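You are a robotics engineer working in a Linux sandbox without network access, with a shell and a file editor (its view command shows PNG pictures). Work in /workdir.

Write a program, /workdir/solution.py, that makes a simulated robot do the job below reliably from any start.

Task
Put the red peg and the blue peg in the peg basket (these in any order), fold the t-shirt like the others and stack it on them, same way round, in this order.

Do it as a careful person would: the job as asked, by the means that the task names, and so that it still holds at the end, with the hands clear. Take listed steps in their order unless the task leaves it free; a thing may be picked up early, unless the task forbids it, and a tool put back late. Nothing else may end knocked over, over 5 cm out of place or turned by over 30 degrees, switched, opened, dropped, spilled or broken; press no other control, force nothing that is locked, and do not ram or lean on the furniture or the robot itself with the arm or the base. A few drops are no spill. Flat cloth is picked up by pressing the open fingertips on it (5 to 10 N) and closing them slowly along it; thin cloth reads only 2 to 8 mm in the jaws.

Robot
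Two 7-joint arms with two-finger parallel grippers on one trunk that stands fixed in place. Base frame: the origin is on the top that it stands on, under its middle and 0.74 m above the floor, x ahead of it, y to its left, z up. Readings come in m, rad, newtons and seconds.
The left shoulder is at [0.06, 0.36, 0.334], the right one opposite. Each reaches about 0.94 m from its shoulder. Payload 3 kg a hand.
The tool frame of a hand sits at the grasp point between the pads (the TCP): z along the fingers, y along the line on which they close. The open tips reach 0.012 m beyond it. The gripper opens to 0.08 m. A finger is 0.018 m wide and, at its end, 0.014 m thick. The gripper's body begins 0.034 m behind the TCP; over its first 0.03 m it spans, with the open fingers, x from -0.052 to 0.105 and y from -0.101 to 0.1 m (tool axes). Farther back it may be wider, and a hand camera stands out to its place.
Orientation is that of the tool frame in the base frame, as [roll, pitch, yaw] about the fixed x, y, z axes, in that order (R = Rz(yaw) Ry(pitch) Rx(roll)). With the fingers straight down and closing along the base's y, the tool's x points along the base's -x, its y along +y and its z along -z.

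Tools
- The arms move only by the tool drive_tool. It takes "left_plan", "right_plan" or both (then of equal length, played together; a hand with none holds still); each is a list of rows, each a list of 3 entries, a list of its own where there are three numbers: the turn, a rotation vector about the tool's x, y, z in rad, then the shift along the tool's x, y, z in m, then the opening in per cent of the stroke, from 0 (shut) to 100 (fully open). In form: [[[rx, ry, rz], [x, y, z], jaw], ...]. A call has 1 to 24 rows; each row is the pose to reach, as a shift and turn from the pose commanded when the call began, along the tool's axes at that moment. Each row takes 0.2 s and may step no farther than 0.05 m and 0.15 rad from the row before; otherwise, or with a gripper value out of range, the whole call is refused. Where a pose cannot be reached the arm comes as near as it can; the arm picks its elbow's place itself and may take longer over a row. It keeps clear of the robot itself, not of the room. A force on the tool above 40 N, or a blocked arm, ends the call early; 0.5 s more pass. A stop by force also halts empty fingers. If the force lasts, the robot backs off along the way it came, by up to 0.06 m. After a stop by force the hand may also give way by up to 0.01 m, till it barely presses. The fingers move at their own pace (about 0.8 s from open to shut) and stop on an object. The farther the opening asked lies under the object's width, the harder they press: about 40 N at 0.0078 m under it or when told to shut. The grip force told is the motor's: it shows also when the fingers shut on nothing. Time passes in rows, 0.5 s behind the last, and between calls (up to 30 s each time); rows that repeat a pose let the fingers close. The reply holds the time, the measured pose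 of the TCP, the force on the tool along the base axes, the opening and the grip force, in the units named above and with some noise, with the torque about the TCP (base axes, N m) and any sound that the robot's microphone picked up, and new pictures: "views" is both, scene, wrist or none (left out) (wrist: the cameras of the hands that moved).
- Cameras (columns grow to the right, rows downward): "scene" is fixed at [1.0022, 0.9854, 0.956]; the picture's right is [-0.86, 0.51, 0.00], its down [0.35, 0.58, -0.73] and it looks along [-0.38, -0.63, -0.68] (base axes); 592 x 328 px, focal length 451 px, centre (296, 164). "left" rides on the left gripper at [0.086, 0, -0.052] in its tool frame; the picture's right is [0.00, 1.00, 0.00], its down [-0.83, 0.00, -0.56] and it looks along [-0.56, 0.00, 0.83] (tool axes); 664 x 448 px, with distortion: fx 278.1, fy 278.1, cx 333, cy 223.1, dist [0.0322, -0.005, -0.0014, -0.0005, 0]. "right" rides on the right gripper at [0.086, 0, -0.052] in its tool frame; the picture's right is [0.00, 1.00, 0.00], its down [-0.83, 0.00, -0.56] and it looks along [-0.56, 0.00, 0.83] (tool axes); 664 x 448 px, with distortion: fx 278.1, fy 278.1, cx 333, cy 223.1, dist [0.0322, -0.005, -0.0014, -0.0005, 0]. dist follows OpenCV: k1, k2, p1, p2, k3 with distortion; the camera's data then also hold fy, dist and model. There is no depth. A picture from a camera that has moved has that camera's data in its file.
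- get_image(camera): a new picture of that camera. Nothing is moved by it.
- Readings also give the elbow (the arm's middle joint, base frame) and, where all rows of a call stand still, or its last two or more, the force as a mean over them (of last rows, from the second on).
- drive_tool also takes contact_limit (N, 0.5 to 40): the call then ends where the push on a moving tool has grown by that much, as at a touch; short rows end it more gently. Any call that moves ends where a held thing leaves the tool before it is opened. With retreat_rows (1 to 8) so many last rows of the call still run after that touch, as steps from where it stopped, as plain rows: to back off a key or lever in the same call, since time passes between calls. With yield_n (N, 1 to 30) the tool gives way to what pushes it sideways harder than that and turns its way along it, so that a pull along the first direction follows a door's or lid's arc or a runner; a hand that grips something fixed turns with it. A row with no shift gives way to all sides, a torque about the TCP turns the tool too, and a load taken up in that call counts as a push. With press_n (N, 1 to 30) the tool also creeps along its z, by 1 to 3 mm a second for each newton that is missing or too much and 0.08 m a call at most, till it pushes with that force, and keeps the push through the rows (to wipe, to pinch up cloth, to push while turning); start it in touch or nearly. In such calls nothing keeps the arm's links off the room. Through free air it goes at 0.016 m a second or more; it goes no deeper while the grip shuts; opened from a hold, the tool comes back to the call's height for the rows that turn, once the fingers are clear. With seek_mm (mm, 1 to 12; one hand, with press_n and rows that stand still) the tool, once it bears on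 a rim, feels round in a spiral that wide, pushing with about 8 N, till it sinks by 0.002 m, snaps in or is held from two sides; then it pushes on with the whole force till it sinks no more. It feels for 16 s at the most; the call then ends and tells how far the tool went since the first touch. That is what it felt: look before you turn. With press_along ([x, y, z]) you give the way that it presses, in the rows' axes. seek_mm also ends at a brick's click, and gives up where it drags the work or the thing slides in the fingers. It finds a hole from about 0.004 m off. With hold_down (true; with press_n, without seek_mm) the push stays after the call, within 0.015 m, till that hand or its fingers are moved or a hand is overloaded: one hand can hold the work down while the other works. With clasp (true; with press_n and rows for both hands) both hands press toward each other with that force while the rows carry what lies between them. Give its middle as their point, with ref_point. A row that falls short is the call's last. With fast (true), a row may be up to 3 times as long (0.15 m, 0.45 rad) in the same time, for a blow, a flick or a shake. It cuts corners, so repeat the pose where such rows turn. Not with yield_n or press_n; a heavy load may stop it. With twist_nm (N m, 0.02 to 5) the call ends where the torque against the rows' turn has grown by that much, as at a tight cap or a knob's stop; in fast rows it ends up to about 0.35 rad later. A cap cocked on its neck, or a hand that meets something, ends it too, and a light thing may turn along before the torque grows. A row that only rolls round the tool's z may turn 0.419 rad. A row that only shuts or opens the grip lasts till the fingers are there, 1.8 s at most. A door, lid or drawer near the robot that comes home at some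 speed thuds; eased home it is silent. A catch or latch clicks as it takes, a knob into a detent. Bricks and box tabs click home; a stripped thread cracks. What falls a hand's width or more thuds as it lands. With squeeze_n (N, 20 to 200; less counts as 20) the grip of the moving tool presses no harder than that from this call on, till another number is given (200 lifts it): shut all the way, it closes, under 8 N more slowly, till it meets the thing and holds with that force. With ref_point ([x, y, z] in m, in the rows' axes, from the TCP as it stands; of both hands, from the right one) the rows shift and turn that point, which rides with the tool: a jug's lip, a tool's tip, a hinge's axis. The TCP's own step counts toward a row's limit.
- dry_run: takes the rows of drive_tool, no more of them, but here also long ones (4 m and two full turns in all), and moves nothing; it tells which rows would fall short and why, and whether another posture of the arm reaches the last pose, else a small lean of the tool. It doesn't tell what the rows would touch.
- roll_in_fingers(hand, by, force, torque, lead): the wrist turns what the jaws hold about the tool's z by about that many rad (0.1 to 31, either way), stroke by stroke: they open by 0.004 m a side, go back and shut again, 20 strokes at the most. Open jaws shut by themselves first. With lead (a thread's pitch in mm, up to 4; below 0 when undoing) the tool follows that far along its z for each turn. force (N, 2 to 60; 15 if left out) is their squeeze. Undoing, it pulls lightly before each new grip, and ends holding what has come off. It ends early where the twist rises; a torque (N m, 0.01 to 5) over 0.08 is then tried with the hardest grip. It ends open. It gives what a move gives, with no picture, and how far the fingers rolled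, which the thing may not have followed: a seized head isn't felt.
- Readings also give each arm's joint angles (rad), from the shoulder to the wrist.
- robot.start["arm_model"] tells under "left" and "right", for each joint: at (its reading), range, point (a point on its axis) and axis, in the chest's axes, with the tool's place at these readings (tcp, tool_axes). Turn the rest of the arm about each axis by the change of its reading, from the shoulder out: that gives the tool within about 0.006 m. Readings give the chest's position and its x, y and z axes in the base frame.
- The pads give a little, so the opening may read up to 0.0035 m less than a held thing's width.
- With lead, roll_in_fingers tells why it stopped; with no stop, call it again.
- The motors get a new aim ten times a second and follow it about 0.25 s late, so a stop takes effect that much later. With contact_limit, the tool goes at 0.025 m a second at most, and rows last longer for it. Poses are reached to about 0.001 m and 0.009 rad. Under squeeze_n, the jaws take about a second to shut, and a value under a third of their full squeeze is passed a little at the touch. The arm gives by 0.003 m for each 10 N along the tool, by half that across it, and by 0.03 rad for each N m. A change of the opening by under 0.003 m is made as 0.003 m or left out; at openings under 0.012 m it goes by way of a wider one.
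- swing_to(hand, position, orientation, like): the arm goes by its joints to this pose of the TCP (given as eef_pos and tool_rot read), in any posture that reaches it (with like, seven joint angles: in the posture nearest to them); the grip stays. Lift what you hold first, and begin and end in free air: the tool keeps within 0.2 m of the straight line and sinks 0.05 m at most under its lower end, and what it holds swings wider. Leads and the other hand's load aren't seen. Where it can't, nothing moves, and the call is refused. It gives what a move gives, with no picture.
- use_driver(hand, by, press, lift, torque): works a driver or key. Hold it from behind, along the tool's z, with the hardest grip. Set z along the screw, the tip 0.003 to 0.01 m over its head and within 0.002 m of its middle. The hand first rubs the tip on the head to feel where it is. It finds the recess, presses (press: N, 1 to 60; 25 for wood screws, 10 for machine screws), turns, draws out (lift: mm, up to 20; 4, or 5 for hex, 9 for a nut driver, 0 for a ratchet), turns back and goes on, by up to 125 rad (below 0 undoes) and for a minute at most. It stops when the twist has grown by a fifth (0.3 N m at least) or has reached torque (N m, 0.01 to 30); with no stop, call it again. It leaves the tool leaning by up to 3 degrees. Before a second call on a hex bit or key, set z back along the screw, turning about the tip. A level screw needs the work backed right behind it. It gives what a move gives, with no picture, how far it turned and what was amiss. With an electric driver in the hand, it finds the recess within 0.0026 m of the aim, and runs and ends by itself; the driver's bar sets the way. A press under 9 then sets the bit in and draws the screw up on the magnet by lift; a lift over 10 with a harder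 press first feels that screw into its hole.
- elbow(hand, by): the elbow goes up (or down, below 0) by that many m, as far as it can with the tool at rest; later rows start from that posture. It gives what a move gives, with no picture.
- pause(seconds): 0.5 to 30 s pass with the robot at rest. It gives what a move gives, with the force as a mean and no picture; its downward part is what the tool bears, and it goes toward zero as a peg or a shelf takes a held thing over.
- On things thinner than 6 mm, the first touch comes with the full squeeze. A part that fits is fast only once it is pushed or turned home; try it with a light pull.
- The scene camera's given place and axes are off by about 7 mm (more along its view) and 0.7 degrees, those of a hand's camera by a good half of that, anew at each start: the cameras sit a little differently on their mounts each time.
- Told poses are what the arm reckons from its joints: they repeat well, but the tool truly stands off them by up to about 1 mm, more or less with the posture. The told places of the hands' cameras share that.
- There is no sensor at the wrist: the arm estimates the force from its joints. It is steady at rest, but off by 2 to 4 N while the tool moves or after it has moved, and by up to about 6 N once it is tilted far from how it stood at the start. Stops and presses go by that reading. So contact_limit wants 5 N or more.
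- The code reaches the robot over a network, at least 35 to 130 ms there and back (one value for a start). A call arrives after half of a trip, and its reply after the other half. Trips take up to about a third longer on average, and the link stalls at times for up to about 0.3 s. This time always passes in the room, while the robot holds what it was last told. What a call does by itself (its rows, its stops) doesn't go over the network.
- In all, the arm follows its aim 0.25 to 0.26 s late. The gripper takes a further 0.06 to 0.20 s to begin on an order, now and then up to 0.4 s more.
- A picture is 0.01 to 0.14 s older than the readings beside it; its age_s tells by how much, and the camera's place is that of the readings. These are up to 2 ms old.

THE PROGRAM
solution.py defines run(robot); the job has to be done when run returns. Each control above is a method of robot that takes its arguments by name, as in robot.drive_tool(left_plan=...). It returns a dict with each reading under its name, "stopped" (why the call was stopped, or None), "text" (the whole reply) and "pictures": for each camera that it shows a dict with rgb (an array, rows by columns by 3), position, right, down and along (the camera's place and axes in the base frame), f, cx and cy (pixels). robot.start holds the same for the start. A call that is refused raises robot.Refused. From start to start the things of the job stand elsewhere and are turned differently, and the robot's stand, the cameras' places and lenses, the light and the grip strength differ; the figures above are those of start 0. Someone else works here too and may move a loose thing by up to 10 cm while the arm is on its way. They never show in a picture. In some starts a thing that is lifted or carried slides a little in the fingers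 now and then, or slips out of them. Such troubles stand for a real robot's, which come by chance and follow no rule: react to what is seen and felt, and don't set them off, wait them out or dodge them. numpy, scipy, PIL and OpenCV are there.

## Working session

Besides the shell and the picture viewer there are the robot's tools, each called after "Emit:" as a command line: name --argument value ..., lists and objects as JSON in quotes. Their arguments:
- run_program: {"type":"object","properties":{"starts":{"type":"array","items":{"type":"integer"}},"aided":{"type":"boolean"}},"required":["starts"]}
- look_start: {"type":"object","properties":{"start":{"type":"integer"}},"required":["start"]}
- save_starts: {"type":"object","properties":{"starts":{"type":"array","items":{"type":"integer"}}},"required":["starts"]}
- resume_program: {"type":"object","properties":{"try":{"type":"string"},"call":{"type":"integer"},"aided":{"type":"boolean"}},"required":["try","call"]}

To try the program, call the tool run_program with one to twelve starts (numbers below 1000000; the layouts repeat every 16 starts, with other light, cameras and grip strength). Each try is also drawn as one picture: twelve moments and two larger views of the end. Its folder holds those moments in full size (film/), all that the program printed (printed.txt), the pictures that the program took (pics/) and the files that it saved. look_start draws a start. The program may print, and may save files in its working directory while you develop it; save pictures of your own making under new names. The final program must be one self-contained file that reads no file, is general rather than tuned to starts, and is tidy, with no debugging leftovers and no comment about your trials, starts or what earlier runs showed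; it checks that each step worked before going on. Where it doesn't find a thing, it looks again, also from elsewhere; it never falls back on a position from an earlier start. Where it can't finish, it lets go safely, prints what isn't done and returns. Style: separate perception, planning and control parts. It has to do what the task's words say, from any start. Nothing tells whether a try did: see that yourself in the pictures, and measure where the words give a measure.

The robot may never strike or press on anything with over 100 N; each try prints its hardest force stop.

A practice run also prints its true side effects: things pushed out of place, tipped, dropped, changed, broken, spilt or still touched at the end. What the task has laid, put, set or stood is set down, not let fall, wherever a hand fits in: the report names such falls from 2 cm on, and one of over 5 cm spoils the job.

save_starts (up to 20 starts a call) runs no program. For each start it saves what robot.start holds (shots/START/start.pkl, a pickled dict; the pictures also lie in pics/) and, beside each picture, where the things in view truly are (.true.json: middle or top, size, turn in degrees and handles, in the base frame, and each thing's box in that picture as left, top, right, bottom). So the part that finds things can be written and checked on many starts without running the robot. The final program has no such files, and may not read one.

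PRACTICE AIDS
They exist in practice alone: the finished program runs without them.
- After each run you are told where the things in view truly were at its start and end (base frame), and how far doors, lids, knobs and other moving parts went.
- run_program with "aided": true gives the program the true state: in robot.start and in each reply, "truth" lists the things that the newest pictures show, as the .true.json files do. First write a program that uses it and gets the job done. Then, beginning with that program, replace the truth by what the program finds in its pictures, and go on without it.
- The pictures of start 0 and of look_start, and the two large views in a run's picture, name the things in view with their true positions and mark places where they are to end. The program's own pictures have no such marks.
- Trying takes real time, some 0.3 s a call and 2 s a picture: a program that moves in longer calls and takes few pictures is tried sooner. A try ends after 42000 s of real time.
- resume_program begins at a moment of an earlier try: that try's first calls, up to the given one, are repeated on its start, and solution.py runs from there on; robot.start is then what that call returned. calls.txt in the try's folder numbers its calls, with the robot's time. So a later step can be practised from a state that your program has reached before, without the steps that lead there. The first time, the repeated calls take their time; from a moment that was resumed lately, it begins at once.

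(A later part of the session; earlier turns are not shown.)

```bash
cd /workdir && cat src/e_job.py
```

```text
# ======================================================================================
# The job
# ======================================================================================

PEG_COLOURS = ("red", "blue")


def survey_room(arms):
    """Find the pile and the basket, and learn from them how the camera sits on its mount."""
    arms.go_home()
    pictures = [arms.picture()]
    pile_picture = look_for_pile(arms)[0]
    pictures += [arms.look_from(view) for view in TURNED_VIEWS + TRAY_VIEWS[:1]]
    baskets = [(picture, find_basket(picture)) for picture in pictures]
    sightings = [[(picture, at(place, BASKET_RIM)) for picture, place in baskets if place is not None]]
    for colour in PEG_COLOURS:
        pegs = [(picture, find_peg(picture, colour)) for picture in pictures]
        sightings.append([(picture, at(peg.place, PEG_MIDDLE)) for picture, peg in pegs if peg])
    arms.mount = fit_mount(sightings)
    log('mount', arms.mount.round(4).tolist(), [len(s) for s in sightings])  #DEV
    return Room(find_pile(remounted(pile_picture, arms.mount)) or look_for_pile(arms)[1], look_for_basket(arms)[1])


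def look_for(arms, name, find, views):
    """The first picture from these views that shows a thing, and what was found in it."""
    for view in views:
        picture = arms.look_from(view.but(jaw=0.0) if arms.holds("left") else view)
        found = find(picture)
        if found is not None:
            return picture, found
    raise Setback(f"the {name} is nowhere to be seen")


def look_for_pile(arms):
    return look_for(arms, "pile", find_pile, PILE_VIEWS)


def look_for_basket(arms):
    return look_for(arms, "basket", find_basket, TRAY_VIEWS)


def let_go(arms, room):
    """Lower whatever the hands hold onto the free part of the table, and open them."""
    holding = [hand for hand in HANDS if arms.holds(hand)]
    for hand in reversed(HANDS):
        with contextlib.suppress(Setback):
            pose = arms.pose(hand)
            if holding[:1] == [hand] and pose.point[2] > 0.06:
                place = np.clip(pose.place, vec(room.middle - 0.04, -0.3), vec(room.middle + 0.08, -0.18))
                yaw = easy_yaw(hand, place)
                arms.move({hand: [pose.above(0.14), reaching(hand, at(place, max(pose.point[2], 0.14)), yaw),
                                  reaching(hand, at(place, 0.09), yaw)]})
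                arms.touch_down(hand, reaching(hand, at(place, 0.025), yaw))
        with contextlib.suppress(Setback):
            if arms.jaw[hand] < 0.03:
                arms.grip([hand], 0.04)
            if hand == "right" and "left" in holding:
                arms.move({hand: [arms.pose(hand).above(0.2), RIGHT_REST]})


def recover(arms, room, setback):
    print("setback:", str(setback)[:120])
    log('setback', setback)  #DEV
    let_go(arms, room)


def look_at_shirt(arms, room):
    """The shirt's outline, seen with the hands out of the way; notes on the way what has been moved."""
    arms.go_home()
    picture = arms.picture()
    basket, pile = find_basket(picture), find_pile(picture)
    if basket is not None:
        room.basket = basket
    if pile is not None and norm(pile.origin - room.pile.origin) > 0.03:
        room.pile = pile
    shirt = find_shirt(picture, room.pile, room.basket)
    return shirt or look_for(arms, "shirt", lambda seen: find_shirt(seen, room.pile, room.basket), SHIRT_VIEWS)[1]


class PegWork:
    """Puts the pegs in the basket with the left hand."""

    GRIP_HEIGHT, CARRY_HEIGHT = 0.027, 0.083

    def __init__(self, arms, room):
        self.arms, self.room = arms, room

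    def do(self):
        """Returns the colours of the pegs that are not in the basket in the end."""
        missing, misses = list(PEG_COLOURS), 0
        for _ in range(9):
            try:
                picture, self.room.basket = look_for_basket(self.arms)
                missing = [colour for colour in PEG_COLOURS if not peg_lies_in(picture, colour, self.room.basket)]
                if not missing:
                    break
                others = [find_peg(picture, colour) for colour in PEG_COLOURS if colour not in missing]
                self.pick(missing[misses // 2 % len(missing)], picture)
                self.set_in_basket([peg for peg in others if peg])
            except Setback as setback:
                misses += 1
                recover(self.arms, self.room, setback)
        return missing

    def pose_at(self, peg, z, jaw):
        return self.room.peg_grip(peg).at_height(z).but(jaw=jaw)

    def pick(self, colour, picture):
        arms = self.arms
        peg = find_peg(picture, colour)
        for _ in range(3):
            peg = peg or look_for(arms, colour + " peg", lambda seen: find_peg(seen, colour), TRAY_VIEWS)[1]
            hover = self.pose_at(peg, 0.1, 0.045)
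            arms.move({"left": [hover]})
            peg = find_peg(arms.picture(), colour)
            if peg and norm(peg.place - hover.place) < 0.012:
                break
        else:
            raise Setback(f"the {colour} peg does not lie still")
        arms.move({"left": [self.pose_at(peg, 0.045, 0.04)]}, step=0.025)
        arms.touch_down("left", self.pose_at(peg, 0.012, 0.04))
        grip = self.pose_at(peg, min(arms.pose("left").point[2] + 0.005, self.GRIP_HEIGHT), 0.04)
        arms.play({"left": [grip, grip, grip.but(jaw=0.0)]})
        if not 0.006 < arms.opening("left") < 0.028:
            raise Setback(f"the {colour} peg is not in the jaws")
        arms.carry({"left": [arms.pose("left").at_height(self.CARRY_HEIGHT)]}, step=0.025)

    def set_in_basket(self, others):
        arms, room = self.arms, self.room
        axis = others[0].axis if others else arms.pose("left").yaw
        side = perp(direction(axis))
        if others and (others[0].place - room.basket) @ side > 0:
            side = -side
        for _ in range(3):
            above = self.pose_at(Peg(room.basket + 0.012 * side, axis), self.CARRY_HEIGHT, 0.0)
            arms.carry({"left": [above]}, step=0.035)
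            seen = find_basket(arms.picture(), least_score=0.25)
            if seen is not None and norm(seen - room.basket) < 0.007:
                break
            aim, room.basket = room.basket, look_for_basket(arms)[1]
            if norm(room.basket - aim) < 0.005:
                arms.carry({"left": [above]})
                break
        else:
            raise Setback("the basket does not stand still")
        low = above.at_height(0.044 if others else 0.037)
        if not arms.touch_down("left", low) and arms.pose("left").point[2] > 0.056:
            arms.move({"left": [above]})
            raise Setback("the peg met something on its way into the basket")
        arms.grip(["left"], arms.opening("left") + 0.01)
        arms.move({"left": [arms.pose("left").at_height(0.12)]}, step=0.025)


class Spreading:
    """Gets the shirt to lie flat on its face, with the hem along the table's front edge.

    Hung from any point and drawn out, a shirt ends in a hem corner or a sleeve. Hung from that, it
    ends in the corner diagonally opposite. Held by this diagonal its lowest flap is the other
    sleeve, held by both sleeves it shows a clean hem, and held by the hem it falls open.
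    """

    def __init__(self, arms, room):
        self.arms, self.room = arms, room
        self.last_lay, self.held = None, None
        self.lines = self.hem_lays = self.misses = 0

    def do(self):
        """Returns the flat shirt's outline and the frame of its hem."""
        for _ in range(24):
            try:
                shirt = look_at_shirt(self.arms, self.room)
                log('look', self.last_lay, self.lines, self.hem_lays, self.misses)  #DEV
                hem = find_hem(shirt)
                if hem and self.lies_ready(shirt, hem):
                    return shirt, hem
                self.lay_anew(shirt, hem)
                self.misses = 0
            except Setback as setback:
                self.misses += 1
                recover(self.arms, self.room, setback)
        raise Setback("the shirt could not be spread out")

    def in_place(self, hem):
        return norm(hem.origin - vec(self.room.middle, HEM_LINE)) < 0.035 and abs(hem.angle - np.pi / 2) < 0.12

    def lies_ready(self, shirt, hem):
        log('placed', self.in_place(hem), hem, 'uneven', round(unevenness(shirt, hem), 3), 'up', faces_up(shirt, hem))  #DEV
        return self.in_place(hem) and not faces_up(shirt, hem) and unevenness(shirt, hem) < 0.009 + 0.003 * self.hem_lays

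    def lay_anew(self, shirt, hem):
        """Make the most advanced of the lays that the shirt's state and the arms' reach allow."""
        room, bite = self.room, 0.018 + 0.008 * min(self.misses, 2)
        if self.misses < 2:
            if hem and self.last_lay == "hem" and self.in_place(hem):
                if faces_up(shirt, hem):
                    return self.turn_over(shirt, hem)
                cuffs = [side_point(shirt, hem, side, "cuff") for side in (1, -1)]
                grips = self.hem_lays in (2, 4) and room.tip_grips(shirt, cuffs, bite)
                if grips:
                    return self.lay_by_tips(grips, "sleeves")
            grips = hem and self.hem_lays < 5 and room.hem_grips(shirt, hem)
            if grips:
                return self.lay_by_hem(grips)
            grips = self.last_lay == "diagonal" and room.tip_grips(shirt, flap_corners(shirt, self.held), bite)
            if grips:
                return self.lay_by_tips(grips, "sleeves")
            if self.last_lay not in (None, "heap") and self.hem_lays < 5:
                for tips in shirt.tip_pairs():
                    grips = norm(np.subtract(*tips)) > 0.48 - 0.012 * self.lines and room.tip_grips(shirt, tips, bite)
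                    if grips:
                        return self.lay_by_tips(grips, "diagonal")
        ends = [tip for pair in shirt.tip_pairs() for tip in sorted(pair, key=sum, reverse=self.misses % 4 > 1)]
        grip = next(filter(None, (room.tip_grip("left", shirt, tip, bite) for tip in ends)), None)
        if grip is None or self.misses % 5 == 4 or (self.last_lay is None and shirt.length() < 0.32):
            return self.lay_heap(shirt)
        self.take({"left": grip})
        self.draw_out(LONG_LAY, "line")
        self.lines, self.hem_lays = self.lines + 1, 0

    def take(self, grips):
        self.arms.pinch(grips)
        self.last_lay = None

    def lay_heap(self, shirt):
        arms = self.arms
        grip = self.room.pinch_pose("left", shirt.thickest_place(), vec(1, 0), 0.06)
        if grip is None:
            raise Setback("the shirt is out of reach")
        arms.move({"left": [grip.at_height(0.2), grip.at_height(0.075)]})
        arms.grip(["left"], 0.0)
        if arms.opening("left") < 0.002:
            arms.grip(["left"], grip.jaw)
            arms.touch_down("left", grip)
            arms.grip(["left"], 0.0)
        arms.check_hold(["left"])
        self.draw_out(SHORT_LAY, "heap")

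    def draw_out(self, points, name):
        """Let the shirt hang from the left hand and lay it in a line, its lowest corner at the end."""
        arms = self.arms
        arms.carry({"left": [arms.pose("left").at_height(0.25)] + [reaching("left", point, -1.2) for point in points]})
        arms.grip(["left"], 0.06)
        self.last_lay = name

    def lay_by_tips(self, grips, name):
        """Hang the shirt between both hands and lay it down toward the robot."""
        self.take(grips)
        (u0, v0), angle, span = line_of(grips)
        u = max(self.room.middle, 0.23 + span / 2)
        paths = carry_line(grips, [(u0, v0, 0.25, angle), (u, -0.3, 0.44, 0), (u, -0.37, 0.42, 0), (u, -0.37, 0.35, 0),
                                   (u, -0.06, 0.07, 0), (u, -0.03, 0.03, 0)])
        self.arms.carry(paths)
        self.arms.grip(HANDS, 0.05)
        self.last_lay, self.held = name, [path[-1].place for path in paths.values()]

    def lay_by_hem(self, grips):
        """Hang the shirt by its hem and lay it down toward the front edge."""
        self.take(grips)
        self.hem_lays += 1
        (u0, v0), angle, _ = line_of(grips)
        u, v = self.room.middle, -0.12 - 0.06 * abs(angle)
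        self.arms.carry(carry_line(grips, [((u + u0) / 2, (v + v0) / 2, 0.3, angle), (u, v, 0.49, 0.6 * angle), (u, -0.02, 0.5, 0),
                                           (u, 0.0, 0.46, 0), (u, -0.35, 0.09, 0), (u, HEM_LINE + 0.022, 0.025, 0)]))
        self.arms.sweep_off(dict.fromkeys(HANDS, vec(0, -0.03)))
        self.last_lay = "hem"

    def turn_over(self, shirt, hem):
        grips = seam_grips(self.room, shirt, hem)
        self.take(grips)
        self.arms.carry(page_turn(self.room, grips))
        self.arms.grip(HANDS, 0.03)
        self.last_lay, self.hem_lays = "page", 0


class Folding:
    """Folds the flat shirt: both sides in, then the hem up to the collar."""

    def __init__(self, arms, room):
        self.arms, self.room = arms, room

    def do(self, shirt, hem):
        """Returns the outline of the folded bundle."""
        for side in (1, -1):
            shirt = self.fold_side(shirt, hem, side)
        return self.fold_in_half(shirt, hem)

    def lay_over(self, grips, travels, height, sweep):
        self.arms.carry({hand: fold_arc(grip, travels[hand], height) for hand, grip in grips.items()})
        self.arms.sweep_off({hand: sweep * unit(travel) for hand, travel in travels.items()})

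    def fold_side(self, shirt, hem, side):
        """Fold in the far (+1) or the near (-1) side; what springs back or slips is folded again."""
        hand = "left" if side > 0 else "right"
        for part, band in (("corner", 0), ("cuff", 2)) * 3:
            log('edges', side_edges(shirt, hem, side).round(3).tolist())  #DEV
            if side_edges(shirt, hem, side)[band] > 0.14:
                try:
                    grip = side_grip(self.room, shirt, hem, side, hand, part)
                    self.arms.pinch({hand: grip})
                    self.lay_over({hand: grip}, {hand: side_travel(grip, hem, side, part)}, 0.026, 0.025)
                except Setback as setback:
                    recover(self.arms, self.room, setback)
                shirt = look_at_shirt(self.arms, self.room)
        if np.abs(side_edges(shirt, hem, side) - 0.096).max() > 0.03:
            raise Setback("a side is not folded where it should be")
        return shirt

    def fold_in_half(self, strip, hem):
        """Draw the strip a little toward the front edge and lay its hem over toward the collar."""
        arms = self.arms
        grips, travels = half_fold(strip, hem)
        arms.pinch(grips)
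        drawn = {hand: reaching(hand, at(grips[hand].place - 0.07 * hem.along + outward * hem.across, 0.02), grips[hand].yaw)
                 for hand, outward in zip(HANDS, (0.004, -0.004))}
        arms.carry(paths_through([drawn]), step=0.025)
        self.lay_over({hand: pose.but(lean=np.zeros(2)) for hand, pose in drawn.items()}, travels, 0.034, 0.015)
        bundle = look_at_shirt(arms, self.room)
        _, length, width = bundle.box(hem.along)
        log('bundle', bundle.box(hem.along), round(bundle.area / length / width, 3))  #DEV
        if abs(length - FOLDED_LENGTH) > 0.04 or abs(width - FOLDED_WIDTH) > 0.04:
            raise Setback("the bundle is not of the others' size")
        return bundle


class Stacking:
    """Turns the folded shirt face up and lays it on the pile.

    Two hands carry it by its fold. They cannot turn it by half a turn in one go, so they first slide
    it askew on the table and change places.
    """

    def __init__(self, arms, room):
        self.arms, self.room = arms, room

    def do(self):
        arms, room = self.arms, self.room
        room.pile = look_for_pile(arms)[1]
        self.set_askew(look_at_shirt(arms, room))
        self.lay_on_pile(look_at_shirt(arms, room))
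        errors = stacking_errors(arms.look_from(viewpoint(room.pile.origin + vec(0.02, 0), 0.42)), room.pile)
        log('stacked', errors)  #DEV
        arms.look_from(Pose(at(room.pile.origin + vec(0.2, -0.03), 0.16), -np.pi, 0.2 * direction(np.pi)))  #DEV

    def set_askew(self, bundle):
        arms = self.arms
        frame = bundle.box(vec(0, 1))[0]
        grips = pinch_pair(*edge_ends(bundle, frame), frame.along, 0.13)
        arms.pinch(grips)
        middle, angle, span = line_of(grips)
        along, relay = direction(ASKEW + np.pi / 2), vec(self.room.middle - 0.035, -0.27)
        arms.carry(paths_through([pair_at(middle, angle, span, 0.04), pair_at(relay + 0.01 * along, ASKEW, span, 0.04, SPLAY),
                                  pair_at(relay, ASKEW, span, 0.025, SPLAY)]), step=0.03)
        arms.grip(HANDS, 0.016)
        arms.move(paths_through([pair_at(relay, ASKEW, span, 0.05, SPLAY, jaw=0.016),
                                 pair_at(relay, ASKEW / 2, span + 0.1, 0.15, jaw=0.016)]))

    def lay_on_pile(self, bundle):
        arms, pile = self.arms, self.room.pile
        frame = bundle.box(direction(ASKEW + np.pi / 2))[0]
        log('askew', bundle.box(frame.along))  #DEV
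        left, right = edge_ends(bundle, frame, grip_shift(pile))
        grips = pinch_pair(right, left, frame.along, 0.13, SPLAY)
        arms.go_home(drift=0.35)
        arms.move(paths_through(way_across(grips)))
        arms.pinch(grips, hover=0.06)
        for leg in way_to_pile(pile, grips, frame.along):
            arms.carry(paths_through(leg), step=0.032)
            [arms.robot.get_image(camera=c) for c in ('scene', 'right')]  #DEV
        arms.grip(HANDS, 0.016)
        arms.move({hand: [arms.pose(hand).shifted(-0.015 * pile.along, 0.045)] for hand in HANDS}, step=0.025)
        arms.go_home()


def fold_and_stack(arms, room):
    for _ in range(1):
        try:
            shirt, hem = Spreading(arms, room).do()
            log('flat')  #DEV
            Folding(arms, room).do(shirt, hem)
            Stacking(arms, room).do()
            return True
        except Setback as setback:
            recover(arms, room, setback)
    return False


def run(robot):
    arms = Arms(robot)
    try:
        room = survey_room(arms)
    except Setback as setback:
        print("Nothing is done:", setback)
        return
    log(room)  #DEV
    missing = PegWork(arms, room).do()
    stacked = fold_and_stack(arms, room)
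    with contextlib.suppress(Setback):
        arms.go_home()
    for colour in missing:
        print(f"Not done: the {colour} peg is not in the basket.")
    if not stacked:
        print("Not done: the t-shirt does not lie neatly folded on the pile.")
```

```bash
cd /workdir && cat src/a_geometry.py src/c_planning.py
```

```text
"""Put two pegs in their basket, fold a t-shirt and stack it on the folded ones.

Everything is reckoned in the table frame: u runs along the table's front edge from the pile to
the peg tray, v from that edge toward the robot, z up from the table top.
"""
import contextlib
import itertools
from dataclasses import dataclass, field, replace

import cv2
import numpy as np
from scipy import ndimage, optimize, signal
from scipy.spatial.transform import Rotation

# ======================================================================================
# Geometry and sizes (m, rad)
# ======================================================================================

BASE_TO_TABLE = Rotation.from_euler("z", -np.pi / 4).as_matrix()
HANDS = ("left", "right")
SHOULDER = {"left": BASE_TO_TABLE @ [0.06, 0.36, 0.334], "right": BASE_TO_TABLE @ [0.06, -0.36, 0.334]}
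FRONT_EDGE = -0.46
OPEN = 0.08

HEM_WIDTH, SHIRT_LENGTH = 0.345, 0.465
FOLDED_WIDTH, FOLDED_LENGTH = 0.215, 0.244
PILE_TOP = 0.051
BOARD_WIDTH, BOARD_LENGTH = 0.25, 0.3
PRINT_FROM_COLLAR = 0.188
BASKET_RADIUS, BASKET_RIM, BASKET_FLOOR = 0.057, 0.056, 0.015
PEG_MIDDLE = 0.019


def vec(*values):
    return np.array(values, float)


def at(place, z):
    return vec(place[0], place[1], z)


def norm(vector):
    return float(np.linalg.norm(vector))


def unit(vector):
    return np.asarray(vector, float) / (norm(vector) + 1e-12)


def heading(vector):
    return float(np.arctan2(vector[1], vector[0]))


def direction(angle):
    return vec(np.cos(angle), np.sin(angle))


def perp(vector):
    return vec(-vector[1], vector[0])


def wrap(angle):
    return (angle + np.pi) % (2 * np.pi) - np.pi


@dataclass
class Frame:
    """Level axes of a garment: a runs toward the collar, b to the right of that."""
    origin: np.ndarray
    angle: float

    @property
    def along(self):
        return direction(self.angle)

    @property
    def across(self):
        return -perp(self.along)

    def place(self, a, b):
        return self.origin + np.multiply.outer(a, self.along) + np.multiply.outer(b, self.across)

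    def local(self, places):
        return (places - self.origin) @ self.along, (places - self.origin) @ self.across

    def encloses(self, places, length, width):
        a, b = self.local(places)
        return (np.abs(a) < length / 2) & (np.abs(b) < width / 2)

    def corners(self, length, width):
        return self.place(vec(-1, -1, 1, 1) * length / 2, vec(-1, 1, 1, -1) * width / 2)


# ======================================================================================
# Planning
# ======================================================================================

TWIST_MIDDLE = {"left": -np.pi / 4, "right": np.pi / 4}
TWIST_RANGE = 2.6
HAND_BODY = np.array([(x, y, -0.036) for x in (-0.035, 0.0, 0.035) for y in np.linspace(-0.101, 0.101, 9)]
                     + [(x, y, -0.034) for x in (-0.052, 0.07, 0.105) for y in (-0.03, 0.03)])
FINGER_BACK = np.array([(x, y, z) for x in (-0.01, 0.01) for y, z in ((0.014, 0.012), (0.03, -0.008), (0.048, -0.024))])


@dataclass
class Pose:
    """A hand: its TCP, the way its camera looks (yaw), the way its fingers lean, and its opening."""
    point: np.ndarray
    yaw: float
    lean: np.ndarray = field(default_factory=lambda: np.zeros(2))
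    jaw: float = OPEN

    @property
    def place(self):
        return self.point[:2]

    @property
    def wrist(self):
        return self.point - 0.21 * self.axes()[:, 2]

    def axes(self):
        c, s = direction(self.yaw)
        tilt = Rotation.from_rotvec([self.lean[1], -self.lean[0], 0]).as_matrix()
        return tilt @ np.array([[-c, -s, 0], [-s, c, 0], [0, 0, -1.0]])

    def toward(self, goal, part):
        return Pose(self.point + (goal.point - self.point) * part, self.yaw + (goal.yaw - self.yaw) * part,
                    self.lean + (goal.lean - self.lean) * part, goal.jaw)

    def gap_to(self, other):
        return norm(other.point - self.point) + 0.1 * abs(other.yaw - self.yaw)

    def but(self, **changes):
        return replace(self, **changes)

    def at_height(self, z):
        return self.but(point=at(self.point, z))

    def drawn_back(self, length):
        return self.but(point=self.point - length * self.axes()[:, 2])

    def above(self, z):
        return self.at_height(max(z, self.point[2]))

    def shifted(self, way, dz=0.0):
        return self.but(point=self.point + at(way, dz))


def hand_underside(jaw):
    """Points of the hand that may meet something first, in the tool's axes."""
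    finger = FINGER_BACK + [0, jaw / 2, 0]
    return np.vstack([HAND_BODY, finger, finger * [1, -1, 1]])


def within_workspace(hand, place):
    """Whether the arm works at this place with its elbow up and clear of the mast at the origin."""
    shoulder = SHOULDER[hand][:2]
    way, radius = unit(place - shoulder), norm(place - shoulder)
    nearest = shoulder + np.clip(-shoulder @ way, 0, radius) * way
    return radius > 0.31 and norm(nearest) > 0.125


def azimuth(hand, place):
    return heading(place[:2] - SHOULDER[hand][:2])


def easy_yaw(hand, place):
    """The yaw that puts the wrist's last joint in the middle of its range."""
    return azimuth(hand, place) + TWIST_MIDDLE[hand]


def unwrapped(hand, place, yaw):
    return easy_yaw(hand, place) + wrap(yaw - easy_yaw(hand, place))


def stretch(hand, pose):
    """The distance from shoulder to wrist that a pose asks for."""
    fingers = pose.axes()[:, 2]
    offset = pose.wrist - SHOULDER[hand]
    depth = offset @ fingers
    return float(np.hypot(norm(offset - depth * fingers) - 0.088, depth))


def leaned(pose, way, leans, suits):
    """The pose with the first of these further leans that suits, or else with the last."""
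    poses = [pose.but(lean=pose.lean + lean * way) for lean in leans]
    return next(filter(suits, poses), poses[-1])


def reaching(hand, point, yaw, jaw=0.0):
    """A pose in the air that leans outward no more than the arm's length asks."""
    middle = easy_yaw(hand, point)
    upright = Pose(point, float(np.clip(yaw, middle - TWIST_RANGE, middle + TWIST_RANGE)), jaw=jaw)
    return leaned(upright, direction(azimuth(hand, point)), np.arange(0, 1.3, 0.02), lambda pose: stretch(hand, pose) <= 0.68)


def mast_gap(pose):
    return np.linalg.norm((pose.point + HAND_BODY @ pose.axes().T)[:, :2], axis=1).min()


def viewpoint(place, height, yaw=-np.pi / 2):
    """The pose in which the hand's camera looks straight down on a place."""
    pose = Pose(np.zeros(3), yaw, -0.597 * direction(yaw))
    return pose.but(point=at(place, height) - pose.axes() @ [0.086, 0, -0.052])


SURVEY = viewpoint(vec(0.46, -0.27), 0.55)
RIGHT_REST = Pose(vec(0.03, -0.66, 0.3), -np.pi / 4)
HOMES = {"left": (SURVEY, [0.5, 0.4, 0.0, 1.1, 0.0, 2.2, 0.0]),
         "right": (RIGHT_REST, [0.0, -0.3, 0.0, 2.5, 0.0, 1.0, 0.0])}
PILE_VIEWS = [viewpoint(vec(0.14, -0.25), 0.45), viewpoint(vec(0.2, -0.3), 0.55), viewpoint(vec(0.08, -0.3), 0.4)]
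TRAY_VIEWS = [viewpoint(vec(0.76, -0.26), 0.33), viewpoint(vec(0.7, -0.3), 0.48), viewpoint(vec(0.7, -0.05), 0.45)]
TURNED_VIEWS = [viewpoint(vec(0.66, -0.2), 0.52, 0.6), viewpoint(vec(0.76, -0.22), 0.26, 0.7)]
SHIRT_VIEWS = [viewpoint(vec(0.5, -0.12), 0.6), viewpoint(vec(0.3, -0.3), 0.58)]
LONG_LAY = [vec(0.38, -0.34, 0.58), vec(0.7, 0.035, 0.06), vec(0.73, 0.07, 0.035)]
SHORT_LAY = [vec(0.4, -0.31, 0.46), vec(0.6, -0.085, 0.07), vec(0.63, -0.05, 0.035)]
HEM_LINE = -0.445
ASKEW, SPLAY = -0.95, (0.25, 0.25)
FOLD_END = -0.114
LEANS = np.arange(0, 0.66, 0.05)


@dataclass
class Room:
    """What stands on the table and is to be kept clear of."""
    pile: Frame
    basket: np.ndarray

    @property
    def middle(self):
        """The u at which the shirt is spread, between the pile and the basket."""
        pile_end = self.pile.corners(FOLDED_LENGTH, FOLDED_WIDTH)[:, 0].max()
        return float(np.clip(pile_end + 0.23, 0.45, 0.47))

    def clearance(self, pose):
        """How far the hand stays above the pile, the basket and the robot's own feet."""
        points = pose.point + hand_underside(pose.jaw) @ pose.axes().T
        places = points[:, :2]
        tops = np.where(self.pile.encloses(places, FOLDED_LENGTH + 0.024, FOLDED_WIDTH + 0.024), PILE_TOP, -1.0)
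        tops[np.linalg.norm(places - self.basket, axis=1) < BASKET_RADIUS + 0.012] = BASKET_RIM
        tops[np.linalg.norm(places, axis=1) < 0.075] = 1.0
        tops[np.linalg.norm(places - SHOULDER["left"][:2], axis=1) < 0.13] = 1.0
        return float((points[:, 2] - tops).min())

    def on_board(self, pose):
        tips = pose.place + np.outer([-1, 1], perp(direction(pose.yaw))) * (pose.jaw / 2 + 0.014)
        return self.pile.encloses(tips, BOARD_LENGTH + 0.02, BOARD_WIDTH + 0.02).any()

    def pinch_pose(self, hand, place, closing, jaw, yaw_near=None, freedom=np.pi / 2):
        """A pose with both fingertips on the table, closing as nearly along `closing` as reach and room allow."""
        if not within_workspace(hand, place):
            return None
        easy = easy_yaw(hand, place)
        yaw_near = easy if yaw_near is None else yaw_near
        twist_range = TWIST_RANGE if norm(place - SHOULDER[hand][:2]) > 0.4 else 1.7
        options = []
        for turn, side in itertools.product(np.linspace(-freedom, freedom, 9), (-np.pi / 2, np.pi / 2)):
            yaw = unwrapped(hand, place, heading(closing) + side + turn)
            if abs(yaw - easy) < twist_range:
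                cost = 2 * abs(turn) + 0.3 * abs(yaw - yaw_near) + 1.5 * self.on_board(Pose(at(place, 0), yaw, jaw=jaw))
                options += [(cost + 2 * abs(tilt) + 4 * abs(roll), yaw, tilt, roll)
                            for tilt in np.linspace(-0.6, 0.6, 25) for roll in (0.0, -0.06, 0.06, -0.12, 0.12)]
        for _, yaw, tilt, roll in sorted(options):
            pose = Pose(at(place, 0.0125 * np.cos(tilt) + 0.007 * abs(np.sin(tilt)) + 0.01 * abs(roll)), yaw,
                        tilt * direction(yaw) + roll * perp(direction(yaw)), jaw)
            if stretch(hand, pose) < 0.705 and self.clearance(pose) > 0.003:
                return pose
        return None

    def peg_grip(self, peg):
        """The left hand across a peg, leaning outward only as far as its reach asks."""
        def option(turn):
            yaw = unwrapped("left", peg.place, peg.axis + turn)
            return leaned(Pose(at(peg.place, 0.025), yaw, -0.1 * direction(yaw), 0.04), direction(azimuth("left", peg.place)),
                          np.arange(0, 0.5, 0.02), lambda pose: stretch("left", pose) < 0.695)

        def cost(pose):
            twist = abs(pose.yaw - easy_yaw("left", peg.place))
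            camera_low = max(pose.lean @ direction(pose.yaw), 0)
            return twist + 20 * (twist > TWIST_RANGE) + 10 * camera_low + 5 * (self.clearance(pose) < 0)

        return min(map(option, (0, np.pi)), key=cost)

    def tip_grip(self, hand, shirt, tip, bite, turn=0.0):
        """A pinch at a corner of the outline, for a hand that is to turn by `turn` afterwards."""
        inward = shirt.inward(tip)
        place = np.maximum(tip + bite * inward, vec(-1, FRONT_EDGE + 0.012))
        return self.pinch_pose(hand, place, perp(inward), 0.055, easy_yaw(hand, place) - turn / 2)

    def tip_grips(self, shirt, tips, bite):
        return share_out(tips, lambda hand, tip, turn: self.tip_grip(hand, shirt, tip, bite, turn))

    def corner_grip(self, hand, place, closing, turn):
        return self.pinch_pose(hand, place, closing, 0.045, azimuth(hand, place) + 0.3 - turn / 2, 0.8)

    def hem_grips(self, shirt, hem):
        sides = shirt.sides(hem, 0.015, 0.04) + vec(0.014, -0.014)
        corners = [hem.place(shirt.extent(hem, b - 0.008, b + 0.008)[0] + 0.008, b) for b in sides]
        return share_out(corners, lambda hand, place, turn: self.corner_grip(hand, place, hem.along, turn))


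def share_out(places, grip_at):
    """Grips of the two hands at two places, shared so that the arms get there; None if they cannot."""
    for left, right in sorted(itertools.permutations(places), key=lambda pair: (pair[1] - pair[0]) @ vec(1, 0.6)):
        angle = heading(left - right)
        if -1.05 < angle < 2.0:
            grips = {"left": grip_at("left", left, -angle), "right": grip_at("right", right, -angle)}
            if all(grips.values()):
                return grips
    return None


def line_of(grips):
    """Middle, heading (from the right hand to the left) and length of the line between two grips."""
    across = grips["left"].place - grips["right"].place
    return grips["right"].place + across / 2, heading(across), norm(across)


def carry_line(grips, stations):
    """Paths on which two hands keep their distance through stations of (u, v, z, heading)."""
    middle, start, span = line_of(grips)
    stations = np.array([(*middle, 0.06, start), *stations], float)
    steps = [stations[0]]
    for here, there in zip(stations, stations[1:]):
        count = int(abs(there[3] - here[3]) / 0.4) + 1
        steps += [here + (there - here) * (k + 1) / count for k in range(count)]
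    return {hand: [reaching(hand, at(step[:2] + sign * span / 2 * direction(step[3]), step[2]),
                            grips[hand].yaw + step[3] - start) for step in steps]
            for hand, sign in zip(HANDS, (1, -1))}


def side_grip(room, shirt, hem, side, hand, part):
    """A pinch at the cuff or at the hem's corner: across the side edge if there is room, else along it."""
    out, edge = side * hem.across, side_point(shirt, hem, side, part)
    grips = (room.pinch_pose(hand, edge - depth * out, closing, 0.028, freedom=0.5)
             for depth, closing in ((0.004, out), (0.01, hem.along), (0.025, hem.along), (0.04, hem.along)))
    grip = next((grip for grip in grips if grip and norm(grip.lean) < 0.3), None)
    log('side', side, hand, part, np.round(hem.local(edge), 3), grip and (round(grip.yaw, 2), grip.lean.round(2)))  #DEV
    return grip


def side_travel(grip, hem, side, part):
    """How far a pinched side edge is laid over, so that the fold comes to lie at the pile's width."""
    out = side * hem.across
    a, b = hem.local(grip.place)
    bite = grip.jaw / 2 * abs(perp(direction(grip.yaw)) @ out) + 0.009 * abs(direction(grip.yaw) @ out)
    if part == "cuff":
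        return hem.place(a, side * (2 * 0.094 + bite + 0.015) - b) - grip.place
    return hem.place(0.024, side * (2 * 0.088 + bite + 0.015 - (HEM_WIDTH / 2 - 0.004))) - grip.place


def half_fold(strip, hem):
    """Grips at both corners of the strip's hem, and how far they are laid over to end under the collar."""
    right, left = edge_ends(strip, hem)
    grips = pinch_pair(right, left, hem.along, 0.08)
    sideways = strip.sides(hem, 0.33, 0.41).mean() - hem.local((left + right) / 2)[1]
    goal = strip.extent(hem, -0.07, 0.07)[1] - 0.034
    return grips, {hand: (goal - hem.local(grip.place)[0]) * hem.along + sideways * hem.across for hand, grip in grips.items()}


def seam_grips(room, shirt, hem):
    """Grips on the near side seam, at the hem's corner and under the arm."""
    armpit = hem.place(0.245, shirt.sides(hem, 0.2, 0.23)[0] + 0.008)
    return {"left": room.pinch_pose("left", armpit, hem.along, 0.04, -np.pi, 0.3),
            "right": side_grip(room, shirt, hem, -1, "right", "corner")}


def page_turn(room, grips):
    """Paths on which the near side seam is lifted and laid down on the far side, like a book's page."""
    (_, v), angle, _ = line_of(grips)
    return carry_line(grips, [(room.middle + du, v + dv, z, angle) for du, dv, z in (
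        (-0.09, 0, 0.16), (-0.03, -0.02, 0.46), (-0.15, 0, 0.46), (-0.16, 0, 0.36), (0.11, 0, 0.08), (0.15, 0, 0.035))])


def fold_arc(grip, travel, end_height):
    """The path on which a pinched edge is laid over by `travel`: steeply up, and down at a slope that keeps it taut."""
    parts = np.linspace(0, 1, int(norm(travel) / 0.06) + 6)[1:]
    heights = grip.point[2] + (end_height - grip.point[2]) * parts + max(0.33 * norm(travel), 0.055) * np.sin(np.pi * parts)
    return [grip.but(point=at(grip.place + travel * part ** 1.5, z), jaw=0.0) for part, z in zip(parts, heights)]


def pair_at(middle, angle, span, z, splay=(0.0, 0.0), lean=(0.0, 0.0), jaw=0.0):
    """Both hands, their cameras outward, at the ends of a line that heads from the right one to the left."""
    way = direction(angle)
    return {"left": Pose(at(middle + span / 2 * way, z), angle - np.pi, vec(*lean) - splay[0] * way, jaw),
            "right": Pose(at(middle - span / 2 * way, z), angle, vec(*lean) + splay[1] * way, jaw)}


def paths_through(pairs):
    return {hand: [pair[hand] for pair in pairs] for hand in HANDS}


def edge_ends(cloth, frame, shift=0.0):
    """The places to pinch at both ends of the edge that lies farthest from the collar, by rising b."""
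    edge = cloth.extent(frame, -0.05, 0.05)[0]
    sides = cloth.sides(frame, edge + 0.02, edge + 0.06)
    reach = max(np.ptp(sides) / 2 - 0.025, 0.078)
    return [frame.place(cloth.extent(frame, b - 0.008, b + 0.008)[0] + 0.005, b)
            for b in sides.mean() + vec(-reach - shift / 3, reach - shift)]


def pinch_pair(right, left, along, roll, splay=(0.0, 0.0)):
    """Grips at the edge of a thick layer, rolled so that the outer fingers reach the table."""
    pair = pair_at((left + right) / 2, heading(left - right), norm(left - right), 0.0115 + 0.027 * roll, splay, roll * along, 0.04)
    return {hand: pair[hand].shifted((0, 0), 0.006 * abs(tilt)) for hand, tilt in zip(HANDS, splay)}


def grip_shift(pile):
    """How far inward the right hand holds the bundle, where the pile is very near its shoulder."""
    nearest = norm(pile.place(-0.06, -0.078) - SHOULDER["right"][:2])
    return float(np.clip(0.185 - nearest, 0, 0.03))


def over_pile(pile, a, b, z, span, back, aside):
    """Both hands abreast over the pile; their fingers lean back toward the collars, and aside."""
    return pair_at(pile.place(a, b), pile.angle - np.pi / 2, span, z, (5 * max(0.165 - span, 0), 0),
                   back * pile.along - aside * pile.across)


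def wrists_apart(pile, pair):
    """The left hand leans away from its shoulder and from the right hand, lest its elbow swing round."""
    left, right = pair["left"], pair["right"]
    left = left.but(lean=0.5 * left.lean @ pile.across * pile.across)
    left = leaned(left, pile.along, LEANS, lambda pose: stretch("left", pose) > 0.4)
    left = left.shifted(0.04 * (right.lean - left.lean) @ pile.along * pile.along)
    return dict(pair, left=leaned(left, -pile.across, LEANS, lambda pose: norm(pose.wrist - right.wrist) > 0.22))


def laying_path(pile, span):
    """Let the hanging bundle down just behind the pile and draw it on; the right arm clears mast and shoulder."""
    b = 0.87 * grip_shift(pile)

    def path(rear, back, aside):
        stations = [(rear, 0.33)] + list(np.linspace((rear, 0.27), (FOLD_END, 0.073), 6))
        return [over_pile(pile, a, b, z, span, back, aside) for a, z in stations]

    def cost(choice):
        rights = [pair["right"] for pair in path(*choice)]
        cramped = 4 * max(0.055 - mast_gap(rights[0]), 0) + max(0.238 - min(stretch("right", pose) for pose in rights), 0)
        return 20 * cramped - 15 * choice[0] + np.hypot(choice[1] - 0.45, choice[2] - 0.1)

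    best = min(itertools.product((0.135, 0.125, 0.115), np.arange(0.2, 0.61, 0.1), np.arange(0.1, 0.71, 0.06)), key=cost)
    log('lay', np.round(best, 3), round(min(stretch("right", pair["right"]) for pair in path(*best)), 3))  #DEV
    pairs = [over_pile(pile, 0.08, b + 0.07, 0.34, span, 0.3 * best[1], 0.3)] + path(*best)
    return [wrists_apart(pile, pair) for pair in pairs[:-2]] + pairs[-2:]


def way_across(grips):
    """The way on which the hands pass each other to grips where the left one is on the right."""
    middle, angle, span = line_of(grips)
    return [pair_at(middle, 1.0, 0.3, 0.2, SPLAY, jaw=0.04), pair_at(middle, angle - 0.25, span + 0.06, 0.1, SPLAY, jaw=0.04)]


def way_to_pile(pile, grips, along):
    """The legs of the way on which two hands lift the bundle by its fold, turn it and lay it on the pile."""
    middle, angle, span = line_of(grips)
    lift = [pair_at(place, turn, span, z, SPLAY) for place, turn, z in (
        (middle + 0.02 * along, angle - 0.1, 0.08), (middle + 0.06 * along, 1.7, 0.2), (vec(0.44, -0.23), 1.3, 0.32), (vec(0.33, -0.21), 0.7, 0.34))]
    lay = laying_path(pile, span)
    return [lift[:3], lift[3:] + lay[:2], lay[2:3], lay[3:5], lay[5:]]
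```

```bash
cd /workdir && cat src/d_control.py dev/log.py
```

```text
# ======================================================================================
# Control
# ======================================================================================

class Setback(Exception):
    """A step did not work out; the things have to be looked at anew."""


class Crowded(Setback):
    """A move ended early because one arm had to make way for the other."""


class Arms:
    """The robot's two hands, driven in the table frame."""

    def __init__(self, robot):
        self.robot = robot
        self.readings = dict(robot.start)
        self.jaw = {hand: 0.0 if self.readings[hand + "_finger_force"] > 5 else min(OPEN, self.opening(hand))
                    for hand in HANDS}
        self.mount = np.zeros(6)

    def call(self, control, **arguments):
        try:
            reply = getattr(self.robot, control)(**arguments)
        except self.robot.Refused as refusal:
            raise Setback(f"{control} was refused: {refusal}")
        self.readings.update(reply)
        return reply

    def opening(self, hand):
        return self.readings[hand + "_opening"]

    def push(self, hand):
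        """The upward force on the hand."""
        return self.readings[hand + "_ft_force"][2]

    def holds(self, hand):
        return self.jaw[hand] == 0 and 0.0006 < self.opening(hand) < 0.035

    def pose(self, hand):
        point = BASE_TO_TABLE @ self.readings[hand + "_eef_pos"]
        axes = BASE_TO_TABLE @ Rotation.from_euler("xyz", self.readings[hand + "_tool_rot"]).as_matrix()
        lean = unit(axes[:2, 2]) * np.arccos(np.clip(-axes[2, 2], -1, 1))
        upright_x = Rotation.from_rotvec([-lean[1], lean[0], 0]).apply(axes[:, 0])
        return Pose(point, unwrapped(hand, point, heading(-upright_x)), lean, self.jaw[hand])

    def play(self, rows, **options):
        """Drive the hands through equally long lists of poses, one pose a row."""
        total = len(next(iter(rows.values())))
        size = int(np.ceil(total / np.ceil(total / 24)))
        for first in range(0, total, size):
            plans = {}
            for hand, poses in rows.items():
                origin = poses[first - 1] if first else self.pose(hand)
                back = origin.axes().T
                plans[hand + "_plan"] = [[Rotation.from_matrix(back @ pose.axes()).as_rotvec().tolist(),
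                                          (back @ (pose.point - origin.point)).tolist(),
                                          float(np.clip(100 * pose.jaw / OPEN, 0, 100))]
                                         for pose in poses[first:first + size]]
                self.jaw[hand] = poses[first:first + size][-1].jaw
            reply = self.call("drive_tool", **plans, **options)
            short = max(norm(self.pose(hand).point - poses[first:first + size][-1].point) for hand, poses in rows.items())
            if reply["stopped"] or short > 0.025:
                crowded = "other arm" in (reply["stopped"] or reply["text"])
                raise (Crowded if crowded else Setback)(reply["stopped"] or "a hand fell short of its goal")

    def move(self, paths, step=0.046, tries=3, **options):
        """Drive the hands together in straight lines through their lists of poses."""
        here = {hand: self.pose(hand) for hand in paths}
        rows = {hand: [] for hand in paths}
        for leg in range(max(map(len, paths.values()))):
            there = {hand: path[min(leg, len(path) - 1)] for hand, path in paths.items()}
            count = int(np.ceil(max(max(norm(there[hand].point - here[hand].point) / step,
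                                        np.hypot(there[hand].yaw - here[hand].yaw,
                                                 norm(there[hand].lean - here[hand].lean)) / 0.13)
                                    for hand in paths) + 1e-6))
            for hand in paths:
                rows[hand] += [here[hand].toward(there[hand], (k + 1) / count) for k in range(count)]
            here = there
        try:
            self.play(rows, **options)
        except Crowded:
            if tries == 1:
                raise
            gaps = sum(np.array([self.pose(hand).gap_to(pose) for pose in poses]) for hand, poses in rows.items())
            self.move({hand: poses[np.argmin(gaps):] for hand, poses in rows.items()}, step, tries - 1, **options)

    def grip(self, hands, jaw, **options):
        self.play({hand: [self.pose(hand).but(jaw=jaw)] for hand in hands}, **options)

    def pinch(self, grips, hover=0.14):
        """Press the open fingertips on the cloth and close them; fails if a hand comes up empty."""
        if not grips or not all(grips.values()):
            raise Setback("the cloth is out of reach")
        self.move({hand: [self.pose(hand).above(hover), grip.at_height(hover), grip.shifted((0, 0), 0.03)]
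                   for hand, grip in grips.items()})
        unloaded = {hand: self.push(hand) for hand in grips}
        for margin in (0.012, 0.007, 0.003, 0.0):
            sinking = {hand: [grip.shifted((0, 0), margin)] for hand, grip in grips.items()
                       if self.push(hand) - unloaded[hand] < 6}
            if sinking:
                self.move(sinking, step=0.007)
        for _ in range(2):
            try:
                self.grip(grips, 0.0)
                break
            except Setback:
                continue
        self.check_hold(grips)

    def sweep_off(self, ways):
        """Open the fingers a little and move them on, so that the edge they held falls forward."""
        self.grip(ways, 0.018)
        self.move({hand: [self.pose(hand).shifted(way, 0.002)] for hand, way in ways.items()}, step=0.015)

    def check_hold(self, hands):
        for hand in hands:
            if not self.holds(hand):
                raise Setback(f"the {hand} hand holds nothing")

    def carry(self, paths, **options):
        self.move(paths, **options)
        self.check_hold(paths)

    def go_home(self, drift=0.6):
        """Both hands rise and go to their resting poses, the arms to their upright postures."""
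        try:
            self.move({hand: [self.pose(hand).above(0.14), HOMES[hand][0]] for hand in HANDS})
        except Setback:
            for hand in ("right", "left", "right"):
                self.free(hand)
        for hand in HANDS:
            joints = self.readings[hand + "_joint angles"]
            if max(abs(joints[2]), abs(joints[4])) > drift or norm(self.pose(hand).point - HOMES[hand][0].point) > 0.03:
                self.swing_home(hand)

    def free(self, hand):
        """Bring one hand home on its own, as far as it gets, by way of where its arm has most room."""
        pose = self.pose(hand)
        radius = norm(pose.place - SHOULDER[hand][:2])
        roomy = pose.shifted((np.clip(radius, 0.4, 0.7) - radius) * direction(azimuth(hand, pose.place)))
        with contextlib.suppress(Setback):
            self.move({hand: [roomy.above(0.2), HOMES[hand][0]]})

    def swing_home(self, hand):
        pose, upright = HOMES[hand]
        self.call("swing_to", hand=hand, position=(BASE_TO_TABLE.T @ pose.point).tolist(), like=upright,
                  orientation=Rotation.from_matrix(BASE_TO_TABLE.T @ pose.axes()).as_euler("xyz").tolist())

    def touch_down(self, hand, pose):
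        """Go slowly to a pose; tells whether the hand got there without meeting anything."""
        try:
            self.move({hand: [pose]}, step=0.01, contact_limit=10)
        except Setback:
            return False
        return True

    def picture(self):
        """A new picture of the left hand's camera."""
        return remounted(self.call("get_image", camera="left")["pictures"]["left"], self.mount)

    def look_from(self, pose):
        with contextlib.suppress(Crowded):
            self.move({"left": [self.pose("left").above(0.16), pose]}, tries=1)
        return self.picture()




# ---- dev logging
_call = Arms.call
_count = [0]
def _logged(self, control, **arguments):
    reply = _call(self, control, **arguments); _count[0] += 1
    with open('log.txt', 'a') as f:
        f.write(f"{_count[0]} {control} t={self.readings['time_s']:.1f} " + ' '.join(
            f"{h[0]}:{np.round(self.pose(h).point, 3).tolist()} y{self.pose(h).yaw:.2f} o{self.opening(h) * 1e3:.1f} F{np.round(self.readings[h + '_ft_force']).astype(int).tolist()} q{np.round(self.readings[h + '_joint angles'], 1).tolist()}" for h in HANDS).replace(', ', ',')
            + (f" STOP {reply['stopped']}" if reply.get('stopped') else '')
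            + ''.join(' | ' + l[:200] for l in reply['text'].split('\n') if 'short' in l or 'sound' in l.lower() or 'heard' in l) + '\n')
    return reply
Arms.call = _logged
def log(*a):
    with open('log.txt', 'a') as f: f.write(f'# {_count[0]} ' + ' '.join(str(x) for x in a) + '\n')
```

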